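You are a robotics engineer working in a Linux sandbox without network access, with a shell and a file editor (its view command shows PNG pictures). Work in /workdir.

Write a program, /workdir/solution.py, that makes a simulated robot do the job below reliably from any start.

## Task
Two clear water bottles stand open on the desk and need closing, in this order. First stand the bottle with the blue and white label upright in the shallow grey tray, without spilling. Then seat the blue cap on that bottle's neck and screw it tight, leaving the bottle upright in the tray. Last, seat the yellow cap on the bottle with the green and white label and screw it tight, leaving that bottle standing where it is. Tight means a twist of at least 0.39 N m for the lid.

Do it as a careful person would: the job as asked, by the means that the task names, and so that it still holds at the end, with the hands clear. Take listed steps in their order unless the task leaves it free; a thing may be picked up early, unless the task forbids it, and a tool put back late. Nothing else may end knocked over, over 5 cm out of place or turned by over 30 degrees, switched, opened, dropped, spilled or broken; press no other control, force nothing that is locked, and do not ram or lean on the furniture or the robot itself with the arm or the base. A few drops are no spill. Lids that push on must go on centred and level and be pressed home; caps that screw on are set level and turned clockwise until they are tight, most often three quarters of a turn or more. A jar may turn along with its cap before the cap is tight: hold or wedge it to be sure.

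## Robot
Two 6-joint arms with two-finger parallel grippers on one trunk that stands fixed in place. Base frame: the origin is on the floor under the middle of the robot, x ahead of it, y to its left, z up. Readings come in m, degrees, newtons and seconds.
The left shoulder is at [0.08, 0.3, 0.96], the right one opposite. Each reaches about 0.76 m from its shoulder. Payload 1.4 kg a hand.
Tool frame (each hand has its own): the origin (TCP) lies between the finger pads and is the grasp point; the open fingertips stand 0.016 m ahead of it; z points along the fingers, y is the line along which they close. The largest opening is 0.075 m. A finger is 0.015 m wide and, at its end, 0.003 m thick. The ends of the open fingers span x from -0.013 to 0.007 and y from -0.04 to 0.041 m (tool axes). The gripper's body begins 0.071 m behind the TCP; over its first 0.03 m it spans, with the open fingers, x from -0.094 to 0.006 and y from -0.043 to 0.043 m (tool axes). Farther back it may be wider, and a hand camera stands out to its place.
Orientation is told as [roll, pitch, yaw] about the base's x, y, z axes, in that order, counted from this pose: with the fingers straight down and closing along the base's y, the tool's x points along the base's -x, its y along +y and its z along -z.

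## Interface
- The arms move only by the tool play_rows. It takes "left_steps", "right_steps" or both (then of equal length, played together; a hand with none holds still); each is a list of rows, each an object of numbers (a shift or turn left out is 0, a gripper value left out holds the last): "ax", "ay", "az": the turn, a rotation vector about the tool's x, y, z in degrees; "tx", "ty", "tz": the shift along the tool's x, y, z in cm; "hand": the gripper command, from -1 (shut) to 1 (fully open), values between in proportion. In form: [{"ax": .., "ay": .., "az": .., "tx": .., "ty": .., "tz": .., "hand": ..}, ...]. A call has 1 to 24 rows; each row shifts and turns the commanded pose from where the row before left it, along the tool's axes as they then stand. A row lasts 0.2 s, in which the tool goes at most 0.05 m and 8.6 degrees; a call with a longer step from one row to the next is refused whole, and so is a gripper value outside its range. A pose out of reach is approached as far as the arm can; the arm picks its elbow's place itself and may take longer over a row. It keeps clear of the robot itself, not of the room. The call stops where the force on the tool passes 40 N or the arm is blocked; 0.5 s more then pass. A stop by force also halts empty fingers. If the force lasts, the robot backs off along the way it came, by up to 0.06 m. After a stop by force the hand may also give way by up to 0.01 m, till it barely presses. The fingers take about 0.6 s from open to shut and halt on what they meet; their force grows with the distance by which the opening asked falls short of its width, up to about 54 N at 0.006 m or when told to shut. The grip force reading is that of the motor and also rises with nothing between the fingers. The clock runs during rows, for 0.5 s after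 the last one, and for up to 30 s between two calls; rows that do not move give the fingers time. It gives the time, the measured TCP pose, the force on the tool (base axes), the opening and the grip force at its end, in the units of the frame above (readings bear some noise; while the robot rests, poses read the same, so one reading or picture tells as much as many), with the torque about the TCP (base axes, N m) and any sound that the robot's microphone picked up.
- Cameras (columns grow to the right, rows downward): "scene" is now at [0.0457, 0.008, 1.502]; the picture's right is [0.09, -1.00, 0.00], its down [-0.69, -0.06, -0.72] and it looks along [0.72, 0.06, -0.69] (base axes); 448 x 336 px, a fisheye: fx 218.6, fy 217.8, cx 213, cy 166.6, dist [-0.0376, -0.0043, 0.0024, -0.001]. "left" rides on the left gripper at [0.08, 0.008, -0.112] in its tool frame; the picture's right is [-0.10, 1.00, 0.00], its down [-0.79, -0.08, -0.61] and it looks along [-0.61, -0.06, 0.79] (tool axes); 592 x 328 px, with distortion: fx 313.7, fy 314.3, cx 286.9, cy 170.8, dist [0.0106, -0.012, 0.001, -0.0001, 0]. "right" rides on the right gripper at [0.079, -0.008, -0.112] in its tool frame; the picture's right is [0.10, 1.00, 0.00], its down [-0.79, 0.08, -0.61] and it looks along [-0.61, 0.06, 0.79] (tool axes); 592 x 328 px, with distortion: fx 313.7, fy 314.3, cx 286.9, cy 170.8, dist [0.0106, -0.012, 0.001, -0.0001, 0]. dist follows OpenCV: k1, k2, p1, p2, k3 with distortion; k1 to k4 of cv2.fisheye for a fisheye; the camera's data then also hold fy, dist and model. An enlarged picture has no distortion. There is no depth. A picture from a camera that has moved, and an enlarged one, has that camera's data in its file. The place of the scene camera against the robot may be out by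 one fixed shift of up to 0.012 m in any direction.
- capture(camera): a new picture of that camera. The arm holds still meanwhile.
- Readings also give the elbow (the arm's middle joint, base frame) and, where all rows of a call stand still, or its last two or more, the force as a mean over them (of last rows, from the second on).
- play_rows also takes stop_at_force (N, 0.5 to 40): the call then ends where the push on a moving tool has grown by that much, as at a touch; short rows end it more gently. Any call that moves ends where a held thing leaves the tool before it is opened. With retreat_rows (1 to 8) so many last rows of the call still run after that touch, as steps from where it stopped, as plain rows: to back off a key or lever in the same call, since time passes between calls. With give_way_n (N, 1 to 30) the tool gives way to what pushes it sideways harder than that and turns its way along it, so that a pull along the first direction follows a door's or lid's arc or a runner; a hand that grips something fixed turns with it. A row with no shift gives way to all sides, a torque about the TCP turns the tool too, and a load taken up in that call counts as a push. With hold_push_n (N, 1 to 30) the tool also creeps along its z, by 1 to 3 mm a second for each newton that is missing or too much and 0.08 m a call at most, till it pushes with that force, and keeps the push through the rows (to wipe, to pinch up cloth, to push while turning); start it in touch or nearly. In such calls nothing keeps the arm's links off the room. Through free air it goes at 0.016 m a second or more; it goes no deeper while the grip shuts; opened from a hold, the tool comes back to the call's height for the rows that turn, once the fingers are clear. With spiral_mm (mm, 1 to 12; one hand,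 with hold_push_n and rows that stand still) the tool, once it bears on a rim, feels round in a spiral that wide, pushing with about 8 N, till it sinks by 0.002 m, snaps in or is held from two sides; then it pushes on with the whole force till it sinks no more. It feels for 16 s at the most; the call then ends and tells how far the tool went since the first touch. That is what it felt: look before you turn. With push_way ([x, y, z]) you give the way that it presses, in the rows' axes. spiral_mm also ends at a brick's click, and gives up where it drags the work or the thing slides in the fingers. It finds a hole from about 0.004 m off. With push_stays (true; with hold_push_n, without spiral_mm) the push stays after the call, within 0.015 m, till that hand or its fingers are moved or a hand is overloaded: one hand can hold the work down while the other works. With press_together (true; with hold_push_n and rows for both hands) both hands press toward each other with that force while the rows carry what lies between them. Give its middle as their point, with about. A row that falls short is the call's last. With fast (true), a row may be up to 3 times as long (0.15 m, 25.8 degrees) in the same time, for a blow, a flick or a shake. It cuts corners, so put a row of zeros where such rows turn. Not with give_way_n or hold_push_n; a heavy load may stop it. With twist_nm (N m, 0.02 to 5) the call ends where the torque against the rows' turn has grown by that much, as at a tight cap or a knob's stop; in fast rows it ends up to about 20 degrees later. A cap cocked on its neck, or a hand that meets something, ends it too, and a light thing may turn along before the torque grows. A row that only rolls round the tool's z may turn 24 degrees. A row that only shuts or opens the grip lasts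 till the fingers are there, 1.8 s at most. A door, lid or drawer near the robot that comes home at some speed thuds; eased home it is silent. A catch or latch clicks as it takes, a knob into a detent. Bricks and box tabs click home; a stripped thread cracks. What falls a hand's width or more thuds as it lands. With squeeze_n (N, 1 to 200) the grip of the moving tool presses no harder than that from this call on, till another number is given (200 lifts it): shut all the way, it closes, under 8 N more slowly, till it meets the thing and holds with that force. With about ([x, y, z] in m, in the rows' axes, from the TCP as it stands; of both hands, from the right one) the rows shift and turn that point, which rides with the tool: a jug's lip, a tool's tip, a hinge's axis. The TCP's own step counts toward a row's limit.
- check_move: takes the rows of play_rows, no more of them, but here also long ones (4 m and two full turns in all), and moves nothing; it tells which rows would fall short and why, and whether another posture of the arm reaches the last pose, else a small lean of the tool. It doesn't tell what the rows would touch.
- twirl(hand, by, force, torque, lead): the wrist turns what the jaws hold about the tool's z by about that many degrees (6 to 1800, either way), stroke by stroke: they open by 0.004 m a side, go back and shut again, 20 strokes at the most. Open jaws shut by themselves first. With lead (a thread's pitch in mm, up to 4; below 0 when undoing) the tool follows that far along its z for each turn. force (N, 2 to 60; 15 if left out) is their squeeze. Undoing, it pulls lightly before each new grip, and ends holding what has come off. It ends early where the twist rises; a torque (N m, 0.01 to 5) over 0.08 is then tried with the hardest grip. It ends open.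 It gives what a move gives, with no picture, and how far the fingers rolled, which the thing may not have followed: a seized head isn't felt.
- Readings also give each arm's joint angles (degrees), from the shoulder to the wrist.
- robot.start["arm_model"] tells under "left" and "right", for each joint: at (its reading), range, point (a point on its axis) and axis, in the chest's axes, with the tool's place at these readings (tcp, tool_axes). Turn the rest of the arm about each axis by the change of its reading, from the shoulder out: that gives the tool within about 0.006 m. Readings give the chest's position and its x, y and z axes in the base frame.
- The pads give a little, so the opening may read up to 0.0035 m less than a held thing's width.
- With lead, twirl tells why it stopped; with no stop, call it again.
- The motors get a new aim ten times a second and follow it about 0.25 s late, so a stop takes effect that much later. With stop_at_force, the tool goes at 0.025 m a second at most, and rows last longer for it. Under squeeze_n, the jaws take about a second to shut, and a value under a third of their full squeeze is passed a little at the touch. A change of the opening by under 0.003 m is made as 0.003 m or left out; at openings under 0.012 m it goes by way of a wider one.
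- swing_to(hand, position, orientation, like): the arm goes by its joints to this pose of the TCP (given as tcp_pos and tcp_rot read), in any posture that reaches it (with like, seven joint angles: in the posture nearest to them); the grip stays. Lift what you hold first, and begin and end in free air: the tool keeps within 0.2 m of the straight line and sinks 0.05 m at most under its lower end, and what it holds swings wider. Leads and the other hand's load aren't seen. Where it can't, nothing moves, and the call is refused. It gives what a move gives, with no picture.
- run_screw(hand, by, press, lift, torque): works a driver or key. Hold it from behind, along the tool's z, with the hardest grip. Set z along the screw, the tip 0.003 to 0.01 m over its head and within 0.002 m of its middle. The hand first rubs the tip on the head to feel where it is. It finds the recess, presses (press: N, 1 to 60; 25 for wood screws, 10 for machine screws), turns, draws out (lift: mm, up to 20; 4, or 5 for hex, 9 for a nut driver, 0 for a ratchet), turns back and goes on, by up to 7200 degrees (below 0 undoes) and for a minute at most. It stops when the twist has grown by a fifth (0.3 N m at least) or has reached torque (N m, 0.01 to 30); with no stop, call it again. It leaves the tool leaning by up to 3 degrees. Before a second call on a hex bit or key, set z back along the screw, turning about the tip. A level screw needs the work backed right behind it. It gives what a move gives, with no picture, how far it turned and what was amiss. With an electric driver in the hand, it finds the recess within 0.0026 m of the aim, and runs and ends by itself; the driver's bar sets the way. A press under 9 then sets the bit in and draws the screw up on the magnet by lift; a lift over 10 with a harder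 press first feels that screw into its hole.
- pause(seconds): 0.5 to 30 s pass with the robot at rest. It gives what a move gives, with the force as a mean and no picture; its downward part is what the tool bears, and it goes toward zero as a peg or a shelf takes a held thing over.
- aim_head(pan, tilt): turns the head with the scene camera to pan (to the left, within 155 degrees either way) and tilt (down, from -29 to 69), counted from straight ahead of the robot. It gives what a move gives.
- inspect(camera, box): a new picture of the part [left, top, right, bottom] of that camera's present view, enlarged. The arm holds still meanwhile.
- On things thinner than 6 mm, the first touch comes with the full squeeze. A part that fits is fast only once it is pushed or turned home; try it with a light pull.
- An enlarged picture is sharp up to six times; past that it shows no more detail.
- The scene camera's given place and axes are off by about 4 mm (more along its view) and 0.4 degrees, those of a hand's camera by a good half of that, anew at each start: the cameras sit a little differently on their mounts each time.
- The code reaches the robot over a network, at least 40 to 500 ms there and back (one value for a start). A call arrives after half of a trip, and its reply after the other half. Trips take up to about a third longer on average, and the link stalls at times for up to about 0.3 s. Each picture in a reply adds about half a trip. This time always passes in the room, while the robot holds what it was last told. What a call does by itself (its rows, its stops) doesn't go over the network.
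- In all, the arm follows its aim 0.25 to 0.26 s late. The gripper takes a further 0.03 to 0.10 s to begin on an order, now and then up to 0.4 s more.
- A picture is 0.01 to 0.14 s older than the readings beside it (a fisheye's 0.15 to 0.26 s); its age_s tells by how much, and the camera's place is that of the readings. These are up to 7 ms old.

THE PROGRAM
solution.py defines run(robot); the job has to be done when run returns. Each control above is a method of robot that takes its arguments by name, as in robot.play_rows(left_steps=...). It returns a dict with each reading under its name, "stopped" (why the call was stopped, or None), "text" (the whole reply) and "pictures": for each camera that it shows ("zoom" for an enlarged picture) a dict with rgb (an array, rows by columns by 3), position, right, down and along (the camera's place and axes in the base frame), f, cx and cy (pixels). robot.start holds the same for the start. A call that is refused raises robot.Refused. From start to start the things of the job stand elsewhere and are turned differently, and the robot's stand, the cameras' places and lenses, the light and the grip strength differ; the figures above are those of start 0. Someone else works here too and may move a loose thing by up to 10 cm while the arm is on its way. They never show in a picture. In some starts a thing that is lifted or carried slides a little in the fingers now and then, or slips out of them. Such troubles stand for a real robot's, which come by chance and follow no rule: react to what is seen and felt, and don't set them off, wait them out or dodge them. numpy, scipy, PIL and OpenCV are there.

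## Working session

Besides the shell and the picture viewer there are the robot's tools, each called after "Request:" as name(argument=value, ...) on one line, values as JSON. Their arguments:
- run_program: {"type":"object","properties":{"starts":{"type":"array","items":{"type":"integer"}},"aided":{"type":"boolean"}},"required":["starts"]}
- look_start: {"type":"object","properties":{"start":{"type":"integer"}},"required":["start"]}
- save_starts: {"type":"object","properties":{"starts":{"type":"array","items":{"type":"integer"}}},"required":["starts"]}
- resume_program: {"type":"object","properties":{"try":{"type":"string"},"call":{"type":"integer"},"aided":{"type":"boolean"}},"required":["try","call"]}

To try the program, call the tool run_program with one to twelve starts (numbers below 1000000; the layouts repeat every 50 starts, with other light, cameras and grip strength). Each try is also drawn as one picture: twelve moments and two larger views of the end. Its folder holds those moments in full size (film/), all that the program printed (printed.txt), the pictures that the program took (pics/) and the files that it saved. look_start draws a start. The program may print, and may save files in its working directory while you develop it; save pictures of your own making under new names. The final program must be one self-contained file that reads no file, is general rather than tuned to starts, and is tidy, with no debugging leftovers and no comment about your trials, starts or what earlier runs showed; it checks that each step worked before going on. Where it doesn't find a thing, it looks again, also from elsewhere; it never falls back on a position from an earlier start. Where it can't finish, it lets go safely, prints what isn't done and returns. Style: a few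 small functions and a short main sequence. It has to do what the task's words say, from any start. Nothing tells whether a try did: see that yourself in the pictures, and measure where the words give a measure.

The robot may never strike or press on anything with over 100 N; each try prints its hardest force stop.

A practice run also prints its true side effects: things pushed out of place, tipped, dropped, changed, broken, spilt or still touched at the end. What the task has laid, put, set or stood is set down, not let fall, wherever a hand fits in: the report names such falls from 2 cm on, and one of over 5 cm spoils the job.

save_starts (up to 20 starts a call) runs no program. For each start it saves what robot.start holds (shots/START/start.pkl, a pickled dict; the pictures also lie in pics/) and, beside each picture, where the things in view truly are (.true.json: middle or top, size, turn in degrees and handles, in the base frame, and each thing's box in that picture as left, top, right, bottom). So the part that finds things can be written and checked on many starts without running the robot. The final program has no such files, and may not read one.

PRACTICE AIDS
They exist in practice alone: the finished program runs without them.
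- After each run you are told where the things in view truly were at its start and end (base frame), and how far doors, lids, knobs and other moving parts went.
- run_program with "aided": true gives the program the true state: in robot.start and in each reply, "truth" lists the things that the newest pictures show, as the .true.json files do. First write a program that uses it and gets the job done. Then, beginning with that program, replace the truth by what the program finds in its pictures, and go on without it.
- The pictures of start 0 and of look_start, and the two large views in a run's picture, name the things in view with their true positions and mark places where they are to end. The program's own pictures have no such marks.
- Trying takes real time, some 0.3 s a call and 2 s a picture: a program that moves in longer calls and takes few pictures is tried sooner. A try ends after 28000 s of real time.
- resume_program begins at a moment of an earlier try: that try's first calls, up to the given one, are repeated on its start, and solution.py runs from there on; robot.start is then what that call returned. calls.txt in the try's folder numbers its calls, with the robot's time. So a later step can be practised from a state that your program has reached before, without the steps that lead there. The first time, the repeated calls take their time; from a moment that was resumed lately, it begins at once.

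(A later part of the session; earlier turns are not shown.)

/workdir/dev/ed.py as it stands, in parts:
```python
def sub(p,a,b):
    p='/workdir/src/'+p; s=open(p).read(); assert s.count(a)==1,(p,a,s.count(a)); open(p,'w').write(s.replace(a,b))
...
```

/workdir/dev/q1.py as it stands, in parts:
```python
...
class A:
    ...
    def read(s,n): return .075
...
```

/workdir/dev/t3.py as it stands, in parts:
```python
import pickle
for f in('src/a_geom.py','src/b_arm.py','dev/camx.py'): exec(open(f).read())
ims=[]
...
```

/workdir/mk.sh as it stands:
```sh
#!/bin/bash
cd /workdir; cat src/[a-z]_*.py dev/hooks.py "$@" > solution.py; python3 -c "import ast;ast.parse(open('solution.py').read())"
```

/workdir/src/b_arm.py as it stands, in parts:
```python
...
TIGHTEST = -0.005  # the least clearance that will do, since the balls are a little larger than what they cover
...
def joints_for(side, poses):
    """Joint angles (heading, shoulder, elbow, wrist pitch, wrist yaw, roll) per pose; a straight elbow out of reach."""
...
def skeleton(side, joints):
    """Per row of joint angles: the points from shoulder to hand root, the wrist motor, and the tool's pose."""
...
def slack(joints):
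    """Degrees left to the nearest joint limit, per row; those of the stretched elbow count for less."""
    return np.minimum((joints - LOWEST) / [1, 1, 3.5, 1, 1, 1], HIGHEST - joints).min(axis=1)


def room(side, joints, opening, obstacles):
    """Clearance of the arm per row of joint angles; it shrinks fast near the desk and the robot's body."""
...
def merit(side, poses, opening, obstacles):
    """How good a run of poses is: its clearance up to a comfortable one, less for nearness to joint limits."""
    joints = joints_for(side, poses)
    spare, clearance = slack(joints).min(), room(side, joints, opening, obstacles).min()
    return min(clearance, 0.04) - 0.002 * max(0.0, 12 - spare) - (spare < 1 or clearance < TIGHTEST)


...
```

```bash
cd /workdir; cat src/i_close.py src/j_main.py; cat dev/q14.py; cat dev/strip.py
```

```text
# ---------------------------------------------------------------- closing a bottle

STROKE, TWIST, HOLD_DOWN = 50, 0.6, 4.0  # degrees, N m, N
ON_RIM, DOWN, SHUT = 0.0205, 0.0165, 0.012  # the cap's middle over the ring's: on the rim, at most seated and shut
TOO_FAR = {'blue': 0.0, 'yellow': 0.007}  # the pale ring looks smaller than it is, and so farther off
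USUAL_HOLD = np.array([0.001, 0.0, 0.013])


def over_neck(ring, held, heading, rise):
    axes = tool_axes(heading, LEAN)
    return ring + rise * UP - axes @ held, axes


def plan_closing(driver, label):
    """The heading at which the driving hand begins its strokes, and the other hand's heading and hold."""
    rig, holder = driver.rig, OTHER[driver.side]
    foot, plans = rig.feet[label], []
    holds = sorted(((score, heading, hold) for hold in HOLDS
                    for score, heading in hold_options(holder, foot, hold, rig.obstacles(holder, but=label))))
    for score, heading, hold in holds[-30:]:
        holding = arm_balls(holder, joints_for(holder, [hold_pose(foot, heading, hold)]), WIDE)[0]
        for off in range(-50, 51, 10):
            start = bearing(driver.side, foot) + off + STROKE / 2
            poses = [over_neck(foot + RING_Z * UP, USUAL_HOLD, start - part * STROKE, rise)
                     for part in (0, 0.5, 1) for rise in (0, 0.05)]
            turning = merit(driver.side, poses, NARROW, np.vstack(rig.bottles(label) + [holding])) - 1e-4 * abs(off)
            plans.append((min(score, turning) + 0.2 * (score + turning), start, heading, hold))
    score, start, heading, hold = rig.choose(plans)
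    log('close plan', round(score, 4), round(start - bearing(driver.side, foot) - STROKE / 2), round(heading - bearing(holder, foot)), hold)
    if score < HOPELESS:
        raise Trouble(f'there is no room to close the {label} bottle')
    return start, heading, hold


def hold_down(arm, label, heading, hold):
    grip_bottle(arm, label, heading, hold)
    arm.bear(-HOLD_DOWN)


def beside_neck(ring, held, heading):
    """A pose near the neck from which the held cap does not hide it."""
    return shifted(over_neck(ring, held, heading, 0.05), 0.05 * level(heading + 90) - 0.03 * level(heading))


def line_up(arm, tone, ring, held, heading):
    """Brings the cap over the neck, guided by the hand's camera; gives its middle in the tool frame."""
    check_cap_held(arm, tone)
    arm.home_in('ring', tone, ring, beside_neck(ring, held, heading), over_neck(ring, held, heading, 0.037), 0.25)
    check_cap_held(arm, tone)
    return arm.in_hand(arm.see('cap at hand', tone, arm.point(held), (0, 0.01, 0.01), 10)[0])


def ring_from_cap(arm, tone, held):
    """The way from the held cap to the ring, taken to be equally far ahead, and the line of sight to the ring."""
    check_cap_held(arm, tone)
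    place = arm.point(held)
    view = arm.rig.look(arm.side, place - 0.01 * UP, 0.036)
    cap, _, quality = fit(view, partial(cap_shape, tone), place, view.box(place, 0, 0.008, 0.0028), 10, FINE)
    box = view.facing(cap[None], UP)[0] * [[0], [0.008], [0.012]]
    ring, _, edges = fit(view, partial(ring_shape, tone), cap - 0.0185 * UP, box, 3, FINE)
    log(f'  gap [{LAST["spy"].n}] left/down', mm([(cap - ring) @ view.facing(cap[None], UP)[0][1] * -1, (cap - ring)[2]]), 'cap', mm(cap - place), np.zeros(2), quality.round(2), edges.round(2), 'z', mm(place[2]), 'miss', mm(arm.aim[0] - arm.pose[0]))
    if min(quality.mean(), edges.mean()) < 0.2:
        raise Trouble(f'the {tone} cap is not over the neck')
    return ring - cap, unit(ring - view.position)


def rub(arm, centre):
    """Bears down harder and goes round in shrinking circles, twisting the cap to and fro about its middle."""
    pose = shifted(arm.aim, -0.008 * UP)
    way = [shifted(swung(pose, centre, 10 * np.sin(11 * np.pi * t)), 0.008 * min(8 * t, 1 - t) * level(1080 * t))
           for t in np.linspace(0, 1, 46)]
    arm.play(arm.joints_at(way))


def stroke(arm, centre, home):
    """Turns the cap clockwise about its middle, which ends over `home`; says whether it came tight."""
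    drift = (home - centre) * [1, 1, 0] - 0.002 * UP
    way = [shifted(swung(arm.aim, centre, -t * STROKE), t * drift) for t in np.linspace(0, 1, 14)[1:]]
    return arm.play(arm.joints_at(way), twist_nm=TWIST)


def catches(arm, tone, held):
    """Gives the cap a first turn and a light pull; says whether it stays down."""
    centre, height = arm.point(held), arm.pose[0][2]
    arm.go(shifted(arm.pose, -0.006 * UP), 0.002)
    stroke(arm, centre, centre)
    arm.shift((height + 0.016 - arm.aim[0][2]) * UP, 0.004)
    log('  pulled', mm(arm.pose[0][2] - height))
    if -ring_from_cap(arm, tone, held)[0][2] > DOWN:
        return False
    arm.shift(-0.018 * UP, 0.004)
    return True


def seat(arm, tone, ring, held, heading):
    """Sets the cap down and rubs it round until it drops onto the neck; gives its middle once the thread holds it.

    One camera tells distance poorly, but a cap that rests on the rim is at a known height over the ring,
    which fixes the ring on its line of sight.
    """
    aim, rim = ring - TOO_FAR[tone] * level(heading), 0.0
    for _ in range(9):
        arm.reach(over_neck(aim, held, heading, ON_RIM + 0.008), 0.0015)
        arm.go(over_neck(aim, held, heading, ON_RIM + 0.002), 0.002)
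        arm.land()
        rim = max(rim, arm.point(held)[2]); log('  landed', mm(arm.point(held)[2]), mm(arm.aim[0] - arm.pose[0]))
        rub(arm, arm.point(held))
        way, sight = ring_from_cap(arm, tone, held); peek(arm.rig, 'sweep', ring, [], heading)
        centre = arm.point(held)
        if -way[2] < DOWN and np.linalg.norm(way[:2]) < 0.003 and catches(arm, tone, held):
            return centre
        arm.shift((rim + 0.008 - centre[2] + arm.pose[0][2] - arm.aim[0][2]) * UP, 0.004)
        aim = aim + way - sight * (way[2] + ON_RIM) / sight[2]
        aim[2] = rim - ON_RIM
    raise Trouble(f'the {tone} cap does not go onto the neck')


def regrip(arm, tone, centre, heading):
    """Lets go of the cap, swings back to the heading and takes it again; gives its middle, also in the tool frame."""
    arm.grip(NARROW + 0.006)
    grasp = cap_pose(centre - 0.003 * UP, heading, LEAN)
    angle = np.degrees(turn_of(arm.aim[1] @ grasp[1].T)[2])
    arm.play(arm.joints_at([swung(grasp, centre, t * angle) for t in np.linspace(1, 0, 8)]))
    centre, _ = arm.see('cap at hand', tone, centre, (0.003, 0.01, 0.01))
    arm.reach(cap_pose(centre - 0.003 * UP, heading, LEAN), 0.0015)
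    held = arm.in_hand(centre) * [1, 0, 1]
    arm.grip(0, squeeze_n=200)
    check_cap_held(arm, tone)
    return centre, held


def screw_tight(arm, tone, home, heading):
    """Turns the cap stroke by stroke until the twist stops two strokes running; says whether it is right down."""
    peek(arm.rig, 'seated', arm.pose[0], arm.rig.arms.values(), heading)
    centre, was_tight = home, False
    for _ in range(14):
        centre, held = regrip(arm, tone, centre, heading); before = arm.pose[1]
        tight = stroke(arm, centre, home)
        log('  stroke', round(-np.degrees(turn_of(arm.pose[1] @ before.T)[2])), tight, arm.read('gripper_width')); peek(arm.rig, 'turned', home, arm.rig.arms.values(), heading)
        if tight and was_tight:
            return -ring_from_cap(arm, tone, held)[0][2] < SHUT
        if tight:
            arm.rig.arms[OTHER[arm.side]].bear(-HOLD_DOWN)  # the stop has ended its push
        was_tight = tight
    raise Trouble(f'the {tone} cap does not come tight')


def close_bottle(label, rig):
    """Seats a bottle's cap, unless it sits there already, and screws it tight while the other hand holds the bottle."""
    tone, views = CAP_OF[label], survey(rig)
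    leftmost = max(rig.feet, key=lambda name: rig.feet[name][1])
    driver = rig.arms['left' if label == leftmost else 'right']
    holder = rig.arms[OTHER[driver.side]]
    ring = rig.feet[label] + (RING_Z + (TRAY_FLOOR if label == 'blue' else 0)) * UP
    start, heading, hold = plan_closing(driver, label)
    if label in rig.capped:
        hold_down(holder, label, heading, hold)
        centre = ring + SHUT * UP
        come_to_cap(driver, tone, centre, start, LEAN)
    else:
        held = fetch_cap(driver, tone, views)
        driver.travel(driver.joints_at([beside_neck(ring, held, start)])[0])
        hold_down(holder, label, heading, hold)
        centre = seat(driver, tone, ring, line_up(driver, tone, ring, held, start), start)
        rig.capped.add(label)
        driver.cap_from = None
    return screw_tight(driver, tone, centre, start)


# ---------------------------------------------------------------- the job

def clear_hand(arm):
    """Lays down or lets go of what the hand holds, and parks the arm."""
    if arm.cap_from is not None and holds_cap(arm):
        put_cap(arm, *arm.cap_from)
    elif arm.around == 'bottle':
        release_bottle(arm)
    elif arm.around == 'cap':
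        arm.grip(NARROW + 0.006)
        arm.around = arm.cap_from = None
        arm.shift(-0.04 * arm.aim[1][:, 2])
    arm.park()
    return True


def attempt(rig, action, tries):
    """Does an action until it reports success, and says whether it did."""
    for _ in range(tries):
        try:
            if action():
                return True
        except (Trouble, rig.robot.Refused) as trouble:
            print('trouble:', trouble); log('TROUBLE', trouble)
    return False


def with_clear_hands(rig, step):
    """Does a step and, however it goes, clears both hands after it."""
    try:
        return step(rig)
    finally:
        rig.setbacks += 1
        for arm in sorted(rig.arms.values(), key=lambda arm: arm.around == 'bottle'):
            attempt(rig, partial(clear_hand, arm), 3)


def run(robot):
    rig = Rig(robot)
    steps = [('get a clear view of the desk', Rig.unfold),
             ('stand the blue bottle in the tray', stand_in_tray),
             ('close the blue bottle', partial(close_bottle, 'blue')),
             ('leave the blue bottle upright in the tray', stand_in_tray),
             ('close the green bottle', partial(close_bottle, 'green')),
             ('leave both bottles standing', stand_in_tray)]
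    while steps and attempt(rig, partial(with_clear_hands, rig, steps[0][1]), 8):
        steps, rig.setbacks = steps[1:], 0
    print('not done: ' + '; '.join(name for name, _ in steps) if steps else 'all done'); peek(rig, 'end', rig.feet.get('green', UP) + RING_Z * UP)
exec(open('/workdir/dev/q1.py').read().split('for s,l in LAY')[0])
rng=np.random.default_rng(int(sys.argv[1])); n=0
def take_cap(arm,tone,centre,plan):
    j=joints_for(arm.side,[cap_pose(centre,plan[1],plan[2],b) for b in (0,ABOVE/2,ABOVE)])
    log('TAKE',arm.side[0],round(plan[0],3),round(plan[1]-bearing(arm.side,centre)),plan[2],'room',mm(room(arm.side,j,NARROW,arm.rig.obstacles(arm.side)).min())); SC.append(plan[0])
exec(open('/workdir/dev/q10.py').read().split('n=0')[0])
for s,l in list(LAY.items())*int(sys.argv[2]):
    n=s; e=rng.normal(0,.007,2); l={k:np.array(v)+e+rng.normal(0,.0025,2) for k,v in l.items()}
    OUT=[]; SC=[]; g=Rig.__new__(Rig); g.arms={k:A(g,k) for k in BASE}; P=lambda k,z=0:np.r_[l[k],DESK+z]; g.setbacks=0
    g.feet={'blue':P('blue'),'green':P('green')}; g.caps={'blue':P('bcap',CAP_H/2),'yellow':P('ycap',CAP_H/2)}
    for _ in range(3):
        try: arm,h,hold,way=plan_carry(g,(P('tray'),np.eye(3))); OUT[-1]=OUT[-1][11:]; SC.append(float(OUT[-1].split()[0]))
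        except Trouble as t: log(t); SC.append(-1); break
        if 'HALF' not in OUT[-1]: break
        g.feet['blue']=np.r_[way[-1][0][:2],DESK]
    g.feet['blue']=P('tray')+np.r_[rng.normal(0,[.005,.003]),0]
    for label,side in(('blue','right'),('green','left')):
        d=g.arms[side]
        try: st,h,hold=plan_closing(d,label); OUT[-1]=OUT[-1][11:]; SC.append(float(OUT[-1].split()[0]))
        except Trouble as t: log(t); SC.append(-1)
        fetch_cap(d,CAP_OF[label],None)
    if min(SC)<0: print(n,{k:mm(v).tolist() for k,v in l.items() if k in('tray','blue','green')},'\n    ',' | '.join(OUT),flush=True)
import glob,re,ast,sys
out=[]
for line in ''.join(open(f).read() for f in sorted(glob.glob('/workdir/src/[a-z]_*.py'))).split('\n'):
    if re.match(r'\s*(log|peek2?|give)\(',line): continue
    line=re.sub(r'; (log|peek2?)\(.*$','',line).replace('; before = arm.pose[1]','')
    out.append(line)
text='\n'.join(out)
ast.parse(text)
assert not re.search(r'(?<![.\w])(log|peek2?|mm|give)\(|LAST',text)
open(sys.argv[1],'w').write(text)
for i,l in enumerate(out,1):
    if len(l)>120: print('long',i,len(l),l[:80])
print(len(out),'lines')
```

```bash
cd /workdir; cat dev/q1.py; echo ------; cat dev/q10.py; echo -----; cat dev/ed.py; echo ----; cat lg.sh; cat dev/s11.py; cat dev/q5.py
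```

```text
exec(open('/workdir/dev/v0.py').read()); exec(open('/workdir/dev/layouts.py').read())
def log(*a): OUT.append(' '.join(str(x) for x in a))
def mm(v): return np.round(1000*np.asarray(v,float)).astype(int)
class A:
    def __init__(s,rig,side): s.rig,s.side=rig,side; s.joints=PARK*([1]*6 if side=='left' else [-1,1,1,1,-1,-1])
    def read(s,n): return .075
    def park(s): pass
def take_cap(arm,tone,centre,plan): log('TAKE',arm.side[0],round(plan[0],3),round(plan[1]-bearing(arm.side,centre)),plan[2])
def put_cap(arm,tone,spot,lean): arm.rig.caps[tone]=spot
for s,l in LAY.items():
    OUT=[]; g=Rig.__new__(Rig); g.setbacks=int(sys.argv[1]) if len(sys.argv)==2 else 0; g.arms={k:A(g,k) for k in BASE}; P=lambda k,z=0:np.r_[l[k],DESK+z]
    g.feet={'blue':P('blue'),'green':P('green')}; g.caps={'blue':P('bcap',CAP_H/2),'yellow':P('ycap',CAP_H/2)}
    try: arm,h,hold,way=plan_carry(g,(P('tray'),np.eye(3))); OUT[-1]=OUT[-1][11:].split(' [')[0]
    except Trouble as t: log(t)
    g.feet['blue']=P('tray')
    for label,side in(('blue','right'),('green','left')):
        d=g.arms[side]
        try: st,h,hold=plan_closing(d,label); OUT[-1]=OUT[-1][11:]
        except Trouble as t: log(t)
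        fetch_cap(d,CAP_OF[label],None)
    print(s,' | '.join(OUT))
------
import glob,re,numpy as np,collections
exec(open('/workdir/dev/layouts.py').read())
more={30:((527,-39),(410,44),(430,-160)),31:((597,-36),(452,128),(430,-210)),32:((534,-62),(431,17),(430,-160)),33:((499,-12),(432,98),(430,-160)),34:((478,14),(391,239),(430,-110)),35:((454,-77),(382,173),(430,-210)),36:((520,-148),(343,133),(380,-160)),37:((548,-75),(418,142),(430,-210)),38:((506,-48),(454,74),(380,-160)),39:((530,-6),(422,33),(430,-160))}
for s,(b,g,t) in more.items():
    t=np.array(t)/1000; LAY[s]=dict(blue=np.array(b)/1000,green=np.array(g)/1000,tray=t,bcap=t+[.1,-.08],ycap=t+[.1,.39])
n=0
for f in sorted(glob.glob('/workdir/runs/0[34]*_start*/log.txt')):
    s=int(re.search(r'start(\d+)',f)[1]); l=LAY.get(s%50); txt=open(f).read()
    if l is None or 'find tray' not in txt: continue
    n+=1; out=[]
    num=lambda x:np.array([float(v) for v in x.split()])
    for key,pat,ok in(('blue','find blue',lambda q:q[0]>.08 and q[1]>.15 and q[3]>.35),('green','find green',lambda q:q[0]>.08 and q[1]>.15 and q[3]>.35),('bcap','find cap blue',lambda q:q.min()>.15 and q.mean()>.38),('ycap','find cap yellow',lambda q:q.min()>.15 and q.mean()>.38),('tray','find tray -?\d+',lambda q:np.sort(q)[2]>.6)):
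        ms=[(num(m[1]),num(re.findall(r'\[([^\]]*)\]',m[0])[-1])) for m in re.finditer(pat+r' \[([^\]]*)\].*',txt)]
        ms=[p for p,q in ms if ok(q)]
        if key=='blue': ms=ms[:1]
        d=[np.linalg.norm(p[:2]-1000*np.array(l[key])) for p in ms]
        if d and max(d)>28: out.append(f'{key} {np.round(d).astype(int).tolist()}')
    if out: print(f[14:-8],*out)
print(n,'runs')
-----
def sub(p,a,b):
    p='/workdir/src/'+p; s=open(p).read(); assert s.count(a)==1,(p,a,s.count(a)); open(p,'w').write(s.replace(a,b))
def swap(p,a,b,new):
    p='/workdir/src/'+p; s=open(p).read(); i=s.index(a); j=s.index(b,i) if b else len(s); open(p,'w').write(s[:i]+new+s[j:])
----
#!/bin/bash
# usage: lg.sh run start [extra grep -v pattern]
grep -v "^    reach\|park miss${3:+\\|$3}" /workdir/runs/$1_start$2/log.txt | sed 's/ off \[.*//; s/; the commanded pose is now the measured one//; s/  */ /g; s/\[ /[/g' | cut -c1-175
run=wrap(run)
exec(open('/workdir/dev/q1.py').read().split('for s,l in LAY')[0])
rng=np.random.default_rng(int(sys.argv[1])); n=0
def take_cap(arm,tone,centre,plan):
    j=joints_for(arm.side,[cap_pose(centre,plan[1],plan[2],b) for b in (0,ABOVE/2,ABOVE)])
    log('TAKE',arm.side[0],round(plan[0],3),round(plan[1]-bearing(arm.side,centre)),plan[2],'room',mm(room(arm.side,j,NARROW,arm.rig.obstacles(arm.side)).min())); SC.append(plan[0])
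while n<int(sys.argv[2]):
    t=np.array([rng.choice([.38,.43,.48,.53],p=[.22,.45,.25,.08]),rng.choice([-.11,-.16,-.21])])
    l=dict(tray=t,blue=t+rng.uniform([.025,.08],[.18,.29]),green=t+rng.uniform([-.055,.165],[.09,.46]),bcap=t+[.1,-.08],ycap=t+[.1,.39])
    d=lambda a,b:np.linalg.norm(l[a]-l[b])
    if d('blue','green')<.095 or d('green','ycap')<.08 or d('blue','ycap')<.08 or l['blue'][0]>.65: continue
    n+=1; e=rng.normal(0,.005,2); l={k:v+e for k,v in l.items()}
    OUT=[]; SC=[]; g=Rig.__new__(Rig); g.arms={k:A(g,k) for k in BASE}; P=lambda k,z=0:np.r_[l[k],DESK+z]; g.setbacks=0
    g.feet={'blue':P('blue'),'green':P('green')}; g.caps={'blue':P('bcap',CAP_H/2),'yellow':P('ycap',CAP_H/2)}
    for _ in range(3):
        try: arm,h,hold,way=plan_carry(g,(P('tray'),np.eye(3))); OUT[-1]=OUT[-1][11:]; SC.append(float(OUT[-1].split()[0]))
        except Trouble as t: log(t); SC.append(-1); break
        if 'HALF' not in OUT[-1]: break
        g.feet['blue']=np.r_[way[-1][0][:2],DESK]
    g.feet['blue']=P('tray')
    for label,side in(('blue','right'),('green','left')):
        d=g.arms[side]
        try: st,h,hold=plan_closing(d,label); OUT[-1]=OUT[-1][11:]; SC.append(float(OUT[-1].split()[0]))
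        except Trouble as t: log(t); SC.append(-1)
        fetch_cap(d,CAP_OF[label],None)
    if min(SC)<.005: print(n,{k:mm(v).tolist() for k,v in l.items() if k in('tray','blue','green')},'\n    ',' | '.join(OUT),flush=True)
```

```bash
cd /workdir; cp -r src src_old9; python3 - <<'E'
exec(open('/workdir/dev/ed.py').read())
sub('b_arm.py','''    """How good a run of poses is: its clearance up to a comfortable one, less for nearness to joint limits."""
    joints = joints_for(side, poses)
    spare, clearance = slack(joints).min(), room(side, joints, opening, obstacles).min()
    return min(clearance, 0.04) - 0.002 * max(0.0, 12 - spare) - (spare < 1 or clearance < TIGHTEST)
''','''    """How good a run of poses is: its clearance up to a comfortable one, less for nearness to the arm's limits."""
    joints = joints_for(side, poses)
    spare, clearance = slack(joints).min(), room(side, joints, opening, obstacles).min()
    short = np.linalg.norm(skeleton(side, joints)[2] - [p for p, _ in poses], axis=1).max()
    return min(clearance, 0.04) - 0.002 * max(0.0, 12 - spare) - 12 * short - (spare < -0.5 or clearance < TIGHTEST)
''')
E
cat dev/v0.py; (time OMP_NUM_THREADS=1 python3 -W ignore dev/q1.py > /tmp/new.txt) 2>&1 | grep real &
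sed 's#/workdir/src/#/workdir/src_old9/#' dev/v0.py > /tmp/v0old.py; sed 's#/workdir/dev/v0.py#/tmp/v0old.py#' dev/q1.py > /tmp/q1old.py; OMP_NUM_THREADS=1 python3 -W ignore /tmp/q1old.py > /tmp/old.txt; wait; diff /tmp/old.txt /tmp/new.txt; grep '^4 ' /tmp/new.txt
```

```text
import pickle,glob,sys,time
from functools import partial
from scipy.optimize import minimize
sys.path.insert(0,'/workdir/dev')
for f in sorted(glob.glob('/workdir/src/[a-z]_*.py')): exec(open(f).read())
np.set_printoptions(precision=4,suppress=True,linewidth=200)
def load(r): return pickle.load(open(r+'/log.pkl','rb'))
def tagged(L,t): return [e for e in L if e['tag']==t]
def truefoot(e,k): return np.r_[sorted([t['centre'][:2] for t in e['truth'] if t['name']=='water bottle'],key=lambda p:p[1])[k],DESK]
def near(e,name,p): return min([t for t in e['truth'] if t['name']==name and 'centre' in t],key=lambda t:np.linalg.norm(np.array(t['centre'])-p))
def readpose(r,h): return np.array(r[h+'_tcp_pos']),Rotation.from_euler('xyz',r[h+'_tcp_rot'],degrees=True).as_matrix()@FINGERS_DOWN
def draw(pic,items,sc=1):
    view=View(pic); im=cv2.resize(pic['rgb'][:,:,::-1],None,fx=sc,fy=sc,interpolation=cv2.INTER_CUBIC)
    for shape,p,up in items:
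        s=unit(np.cross(up,view.position-p)); F=np.array([np.cross(s,up),s,up])
        for _,a,b in shape:
            for q in view.pixels(p+(a+b)/2@F): cv2.circle(im,tuple(np.round((q+.5)*sc-.5).astype(int).tolist()),1,(0,0,255),-1)
    return im
def crop(im,c,w,h):
    im=cv2.copyMakeBorder(im,h,h,w,w,0); x,y=np.clip(np.round(c).astype(int),0,[im.shape[1]-2*w,im.shape[0]-2*h]); return im[y+h//2:y+h//2+h,x+w//2:x+w//2+w]
def sheet(ims,cols,out='m.png'):
    h=max(i.shape[0] for i in ims);w=max(i.shape[1] for i in ims)
    W=np.zeros((h*((len(ims)+cols-1)//cols),w*cols,3),np.uint8)
    for k,i in enumerate(ims): W[h*(k//cols):h*(k//cols)+i.shape[0],w*(k%cols):w*(k%cols)+i.shape[1]]=i
    cv2.imwrite('/workdir/'+out,W)
real	1m3.350s
3c3
< 2 0.045 right 60 45 (75, 0.1)  | 0.0427 0 5 (90, 0.13) | TAKE r 0.025 50 35 | 0.0316 0 5 (90, 0.13) | TAKE l 0.04 0 35
---
> 2 0.0449 right 60 45 (75, 0.1)  | 0.0427 0 5 (90, 0.13) | TAKE r 0.025 50 35 | 0.0316 0 5 (90, 0.13) | TAKE l 0.04 0 35
5c5
< 4 0.0416 left 45 45 (75, 0.1) HALF | 0.0428 0 0 (90, 0.13) | TAKE r 0.026 40 35 | 0.0346 -10 0 (90, 0.13) | TAKE l 0.012 -110 -30 | TAKE l 0.04 0 35
---
> 4 0.0416 left 45 45 (75, 0.1) HALF | 0.0432 0 -5 (90, 0.13) | TAKE r 0.026 40 35 | 0.0346 -10 0 (90, 0.13) | TAKE l 0.012 -110 -30 | TAKE l 0.04 0 35
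8,9c8,9
< 7 0.0466 right 45 45 (75, 0.1)  | 0.0404 0 0 (85, 0.12) | TAKE r 0.032 85 35 | 0.0426 0 5 (90, 0.13) | TAKE l 0.015 -95 -30 | TAKE l 0.04 0 35
< 8 0.0466 right 45 45 (75, 0.1)  | 0.0404 0 0 (85, 0.12) | TAKE r 0.032 85 35 | 0.0427 0 0 (90, 0.13) | TAKE l 0.019 55 0 | TAKE l 0.04 0 35
---
> 7 0.0466 right 45 45 (75, 0.1)  | 0.0404 0 0 (85, 0.12) | TAKE r 0.031 85 35 | 0.0426 0 5 (90, 0.13) | TAKE l 0.015 -95 -30 | TAKE l 0.04 0 35
> 8 0.0466 right 45 45 (75, 0.1)  | 0.0404 0 0 (85, 0.12) | TAKE r 0.031 85 35 | 0.0427 0 0 (90, 0.13) | TAKE l 0.019 55 0 | TAKE l 0.04 0 35
11,16c11,16
< 10 0.0466 right 45 45 (75, 0.1)  | 0.0411 10 20 (90, 0.13) | TAKE r 0.032 85 35 | 0.0401 0 -15 (85, 0.12) | TAKE l 0.04 0 35
< 11 0.0461 right 50 45 (75, 0.1)  | 0.0424 0 15 (90, 0.13) | TAKE r 0.032 85 35 | 0.0401 0 -15 (85, 0.12) | TAKE l 0.04 0 35
< 12 0.0466 right 45 45 (75, 0.1)  | 0.0431 0 0 (90, 0.13) | TAKE r 0.03 90 35 | 0.0436 0 5 (90, 0.13) | TAKE l 0.026 -60 35
< 13 0.0449 left -60 -45 (75, 0.1)  | 0.0436 0 -5 (90, 0.13) | TAKE r 0.027 90 35 | 0.0438 0 5 (90, 0.13) | TAKE l 0.021 -85 35
< 14 0.0466 right 45 45 (75, 0.1)  | 0.0427 0 5 (90, 0.13) | TAKE r 0.032 85 35 | 0.0438 0 10 (90, 0.13) | TAKE l 0.04 0 35
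< 15 0.0466 right 45 45 (75, 0.1)  | 0.0428 0 0 (90, 0.13) | TAKE r 0.026 40 35 | 0.0428 0 5 (90, 0.13) | TAKE l 0.037 -30 35
---
> 10 0.0466 right 45 45 (75, 0.1)  | 0.0411 10 20 (90, 0.13) | TAKE r 0.031 85 35 | 0.0401 0 -15 (85, 0.12) | TAKE l 0.04 0 35
> 11 0.046 right 50 45 (75, 0.1)  | 0.0424 0 15 (90, 0.13) | TAKE r 0.031 85 35 | 0.0401 0 -15 (85, 0.12) | TAKE l 0.04 0 35
> 12 0.0466 right 45 45 (75, 0.1)  | 0.0431 0 0 (90, 0.13) | TAKE r 0.03 90 35 | 0.0432 0 0 (90, 0.13) | TAKE l 0.026 -60 35
> 13 0.0449 left -60 -45 (75, 0.1)  | 0.0436 0 -5 (90, 0.13) | TAKE r 0.027 90 35 | 0.0443 0 10 (90, 0.13) | TAKE l 0.021 -85 35
> 14 0.0466 right 45 45 (75, 0.1)  | 0.0427 0 5 (90, 0.13) | TAKE r 0.031 85 35 | 0.0438 0 10 (90, 0.13) | TAKE l 0.04 0 35
> 15 0.0466 right 45 45 (75, 0.1)  | 0.0432 0 -5 (90, 0.13) | TAKE r 0.026 40 35 | 0.0428 0 5 (90, 0.13) | TAKE l 0.037 -30 35
18,20c18,20
< 17 0.0466 right 45 45 (75, 0.1)  | 0.0431 0 0 (90, 0.13) | TAKE r 0.03 90 35 | 0.043 0 10 (90, 0.13) | TAKE l 0.013 -85 35
< 18 0.0466 right 45 45 (75, 0.1)  | 0.0436 0 -5 (90, 0.13) | TAKE r 0.03 90 35 | 0.0437 0 5 (90, 0.13) | TAKE l 0.038 -25 35
< 19 0.0466 right 45 45 (75, 0.1)  | 0.0431 0 0 (90, 0.13) | TAKE r 0.03 90 35 | 0.043 0 10 (90, 0.13) | TAKE l 0.016 -85 35
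---
> 17 0.0466 right 45 45 (75, 0.1)  | 0.0431 0 0 (90, 0.13) | TAKE r 0.03 90 35 | 0.0427 0 5 (90, 0.13) | TAKE l 0.013 -85 35
> 18 0.0466 right 45 45 (75, 0.1)  | 0.0436 0 -5 (90, 0.13) | TAKE r 0.03 90 35 | 0.0437 0 5 (90, 0.13) | TAKE l 0.037 -25 35
> 19 0.0466 right 45 45 (75, 0.1)  | 0.0431 0 0 (90, 0.13) | TAKE r 0.03 90 35 | 0.0427 0 -5 (90, 0.13) | TAKE l 0.016 -85 35
22,24c22,24
< 21 0.0466 right 45 45 (75, 0.1)  | 0.0427 0 0 (90, 0.13) | TAKE r 0.025 45 35 | 0.043 0 0 (90, 0.13) | TAKE l 0.037 -30 35
< 22 0.0466 right 45 45 (75, 0.1)  | 0.0429 0 -5 (90, 0.13) | TAKE r 0.025 45 35 | 0.0434 0 5 (90, 0.13) | TAKE l 0.038 -15 35
< 23 0.0466 right 45 45 (75, 0.1)  | 0.0414 0 -25 (90, 0.13) | TAKE r 0.032 85 35 | 0.043 0 0 (90, 0.13) | TAKE l 0.037 -10 35
---
> 21 0.0466 right 45 45 (75, 0.1)  | 0.0429 0 -5 (90, 0.13) | TAKE r 0.025 45 35 | 0.0434 0 5 (90, 0.13) | TAKE l 0.037 -30 35
> 22 0.0466 right 45 45 (75, 0.1)  | 0.0429 0 -5 (90, 0.13) | TAKE r 0.025 45 35 | 0.043 0 0 (90, 0.13) | TAKE l 0.038 -15 35
> 23 0.0466 right 45 45 (75, 0.1)  | 0.0414 0 -25 (90, 0.13) | TAKE r 0.031 85 35 | 0.043 0 0 (90, 0.13) | TAKE l 0.037 -10 35
26,27c26,27
< 25 0.0466 right 45 45 (75, 0.1)  | 0.0431 0 0 (90, 0.13) | TAKE r 0.03 90 35 | 0.0427 0 0 (90, 0.13) | TAKE l 0.04 0 35
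< 26 0.0466 right 45 45 (75, 0.1)  | 0.0404 0 0 (85, 0.12) | TAKE r 0.032 85 35 | 0.0432 0 5 (90, 0.13) | TAKE l 0.034 -55 35
---
> 25 0.0466 right 45 45 (75, 0.1)  | 0.0436 0 -5 (90, 0.13) | TAKE r 0.03 90 35 | 0.0427 0 0 (90, 0.13) | TAKE l 0.04 0 35
> 26 0.0466 right 45 45 (75, 0.1)  | 0.0404 0 0 (85, 0.12) | TAKE r 0.031 85 35 | 0.0428 0 0 (90, 0.13) | TAKE l 0.034 -55 35
4 0.0416 left 45 45 (75, 0.1) HALF | 0.0432 0 -5 (90, 0.13) | TAKE r 0.026 40 35 | 0.0346 -10 0 (90, 0.13) | TAKE l 0.012 -110 -30 | TAKE l 0.04 0 35
```

```bash
cd /workdir; (OMP_NUM_THREADS=1 timeout 560 python3 -W ignore dev/q14.py 1 3 > /tmp/a.txt &  sed 's/list(LAY.items())\*int/[(4,LAY[4])]*int/; s/if min(SC)<0:/if 1:/' dev/q14.py > /tmp/q14b.py; OMP_NUM_THREADS=1 python3 -W ignore /tmp/q14b.py 2 14 | cut -c1-220; wait); echo; cat /tmp/a.txt | cut -c1-220
```

```text
4 {'blue': [633, 138], 'green': [511, 326], 'tray': [481, -112]} 
     0.0416 left 45 45 (75, 0.1) HALF [-38 -62 124] [0 0 0] | 0.0466 right 45 45 (75, 0.1)  [0 0 0] | 0.0428 0 0 (90, 0.13) | TAKE r 0.029 40 35 room 33 | 0.0319 -10 0 (90, 0.13) | TAKE l 0.014 -110 -30 room 25 | TAKE l 
4 {'blue': [638, 146], 'green': [509, 324], 'tray': [485, -110]} 
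     0.0416 left 45 45 (75, 0.1) HALF [-38 -64 124] [0 0 0] | 0.0466 right 45 45 (75, 0.1)  [0 0 0] | 0.0427 0 0 (90, 0.13) | TAKE r 0.013 40 35 room 17 | 0.0349 -10 0 (90, 0.13) | TAKE l 0.008 -110 -30 room 19 | TAKE l 
4 {'blue': [623, 138], 'green': [496, 318], 'tray': [468, -120]} 
     0.0416 left 45 45 (75, 0.1) HALF [-39 -64 124] [0 0 0] | 0.0466 right 45 45 (75, 0.1)  [0 0 0] | 0.0429 0 0 (90, 0.13) | TAKE r 0.027 70 35 room 34 | 0.0409 0 5 (90, 0.13) | TAKE l 0.012 -105 -30 room 23 | TAKE l 0.
4 {'blue': [626, 143], 'green': [499, 323], 'tray': [470, -115]} 
     0.0416 left 45 45 (75, 0.1) HALF [-39 -64 124] [0 0 0] | 0.0466 right 45 45 (75, 0.1)  [0 0 0] | 0.0429 0 0 (90, 0.13) | TAKE r 0.036 35 35 room 40 | 0.0397 -10 0 (90, 0.13) | TAKE l 0.014 -105 -30 room 26 | TAKE l 
4 {'blue': [649, 148], 'green': [523, 328], 'tray': [496, -108]} 
     0.0404 left 45 45 (75, 0.1) HALF [-38 -64 124] [0 0 0] | 0.0454 right 45 45 (80, 0.11)  [0 0 0] | 0.0429 0 -5 (90, 0.13) | TAKE r 0.024 35 35 room 28 | -0.0418 -10 0 (90, 0.13) | TAKE l 0.012 -110 -30 room 24 | TAKE
4 {'blue': [642, 149], 'green': [515, 324], 'tray': [488, -106]} 
     0.0408 left 45 45 (75, 0.1) HALF [-38 -64 124] [0 0 0] | 0.0458 right 45 45 (75, 0.1)  [0 0 0] | 0.0428 0 0 (90, 0.13) | TAKE r 0.027 40 35 room 31 | 0.031 -10 0 (90, 0.13) | TAKE l 0.011 -110 -30 room 22 | TAKE l 0
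4 {'blue': [625, 148], 'green': [503, 324], 'tray': [478, -113]} 
     0.0416 left 45 45 (75, 0.1) HALF [-37 -65 124] [0 0 0] | 0.0466 right 45 45 (75, 0.1)  [0 0 0] | 0.0432 0 -5 (90, 0.13) | TAKE r 0.024 40 35 room 28 | 0.0378 -10 0 (90, 0.13) | TAKE l 0.01 -105 -30 room 21 | TAKE l 
4 {'blue': [624, 142], 'green': [501, 324], 'tray': [477, -110]} 
     0.0416 left 45 45 (75, 0.1) HALF [-37 -63 124] [0 0 0] | 0.0466 right 45 45 (75, 0.1)  [0 0 0] | 0.0428 0 0 (90, 0.13) | TAKE r 0.025 70 35 room 32 | 0.0385 -10 0 (90, 0.13) | TAKE l 0.017 -105 -30 room 31 | TAKE l 
4 {'blue': [638, 134], 'green': [505, 317], 'tray': [484, -124]} 
     0.0416 left 45 45 (75, 0.1) HALF [-38 -64 124] [0 0 0] | 0.0466 right 45 45 (75, 0.1)  [0 0 0] | 0.043 0 -5 (90, 0.13) | TAKE r 0.019 40 35 room 23 | 0.0398 -10 0 (90, 0.13) | TAKE l 0.014 -110 -30 room 25 | TAKE l 
4 {'blue': [626, 143], 'green': [501, 325], 'tray': [479, -116]} 
     0.0416 left 45 45 (75, 0.1) HALF [-37 -65 124] [0 0 0] | 0.0466 right 45 45 (75, 0.1)  [0 0 0] | 0.0428 0 0 (90, 0.13) | TAKE r 0.02 40 35 room 24 | 0.0378 -10 0 (90, 0.13) | TAKE l 0.016 -105 -30 room 30 | TAKE l 0
4 {'blue': [626, 150], 'green': [495, 330], 'tray': [472, -104]} 
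     0.0416 left 45 45 (75, 0.1) HALF [-39 -64 124] [0 0 0] | 0.0466 right 45 45 (75, 0.1)  [0 0 0] | 0.0429 0 0 (90, 0.13) | TAKE r 0.03 40 35 room 34 | 0.0371 -10 0 (90, 0.13) | TAKE l 0.015 -105 -30 room 26 | TAKE l 0
4 {'blue': [634, 148], 'green': [507, 325], 'tray': [477, -114]} 
     0.0416 left 45 45 (75, 0.1) HALF [-39 -65 124] [0 0 0] | 0.0466 right 45 45 (75, 0.1)  [0 0 0] | 0.0429 0 0 (90, 0.13) | TAKE r 0.033 40 35 room 37 | 0.0354 -10 0 (90, 0.13) | TAKE l 0.013 -110 -30 room 24 | TAKE l 
4 {'blue': [635, 150], 'green': [511, 326], 'tray': [487, -107]} 
     0.0416 left 45 45 (75, 0.1) HALF [-37 -64 124] [0 0 0] | 0.0466 right 45 45 (75, 0.1)  [0 0 0] | 0.0428 0 0 (90, 0.13) | TAKE r 0.016 35 35 room 19 | 0.0319 -10 0 (90, 0.13) | TAKE l 0.007 -110 -30 room 18 | TAKE l 
4 {'blue': [626, 153], 'green': [501, 327], 'tray': [475, -114]} 
     0.0416 left 45 45 (75, 0.1) HALF [-38 -67 124] [0 0 0] | 0.0466 right 45 45 (75, 0.1)  [0 0 0] | 0.0428 0 0 (90, 0.13) | TAKE r 0.022 40 35 room 26 | 0.0367 -10 0 (90, 0.13) | TAKE l 0.013 -105 -30 room 24 | TAKE l 

0 {'blue': [610, 90], 'green': [535, 283], 'tray': [531, -153]} 
     0.0449 right 40 45 (75, 0.1)  [0 0 0] | 0.0427 0 0 (90, 0.13) | TAKE r 0.029 45 35 room 34 | 0.0419 0 5 (90, 0.13) | TAKE l -0.006 50 35 room 2
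0 {'blue': [604, 97], 'green': [524, 282], 'tray': [524, -149]} 
     0.0449 right 40 45 (75, 0.1)  [0 0 0] | 0.0427 0 0 (90, 0.13) | TAKE r 0.031 40 35 room 35 | 0.0424 0 5 (90, 0.13) | TAKE l -0.004 55 35 room 6
0 {'blue': [610, 92], 'green': [531, 283], 'tray': [533, -154]} 
     0.0449 right 40 45 (75, 0.1)  [0 0 0] | 0.0427 0 0 (90, 0.13) | TAKE r 0.022 40 35 room 26 | 0.0421 0 5 (90, 0.13) | TAKE l -0.003 50 35 room 5
```

```bash
cd /workdir; ./mk.sh dev/s11.py; wc -l solution.py
```

```text
1283 solution.py
```

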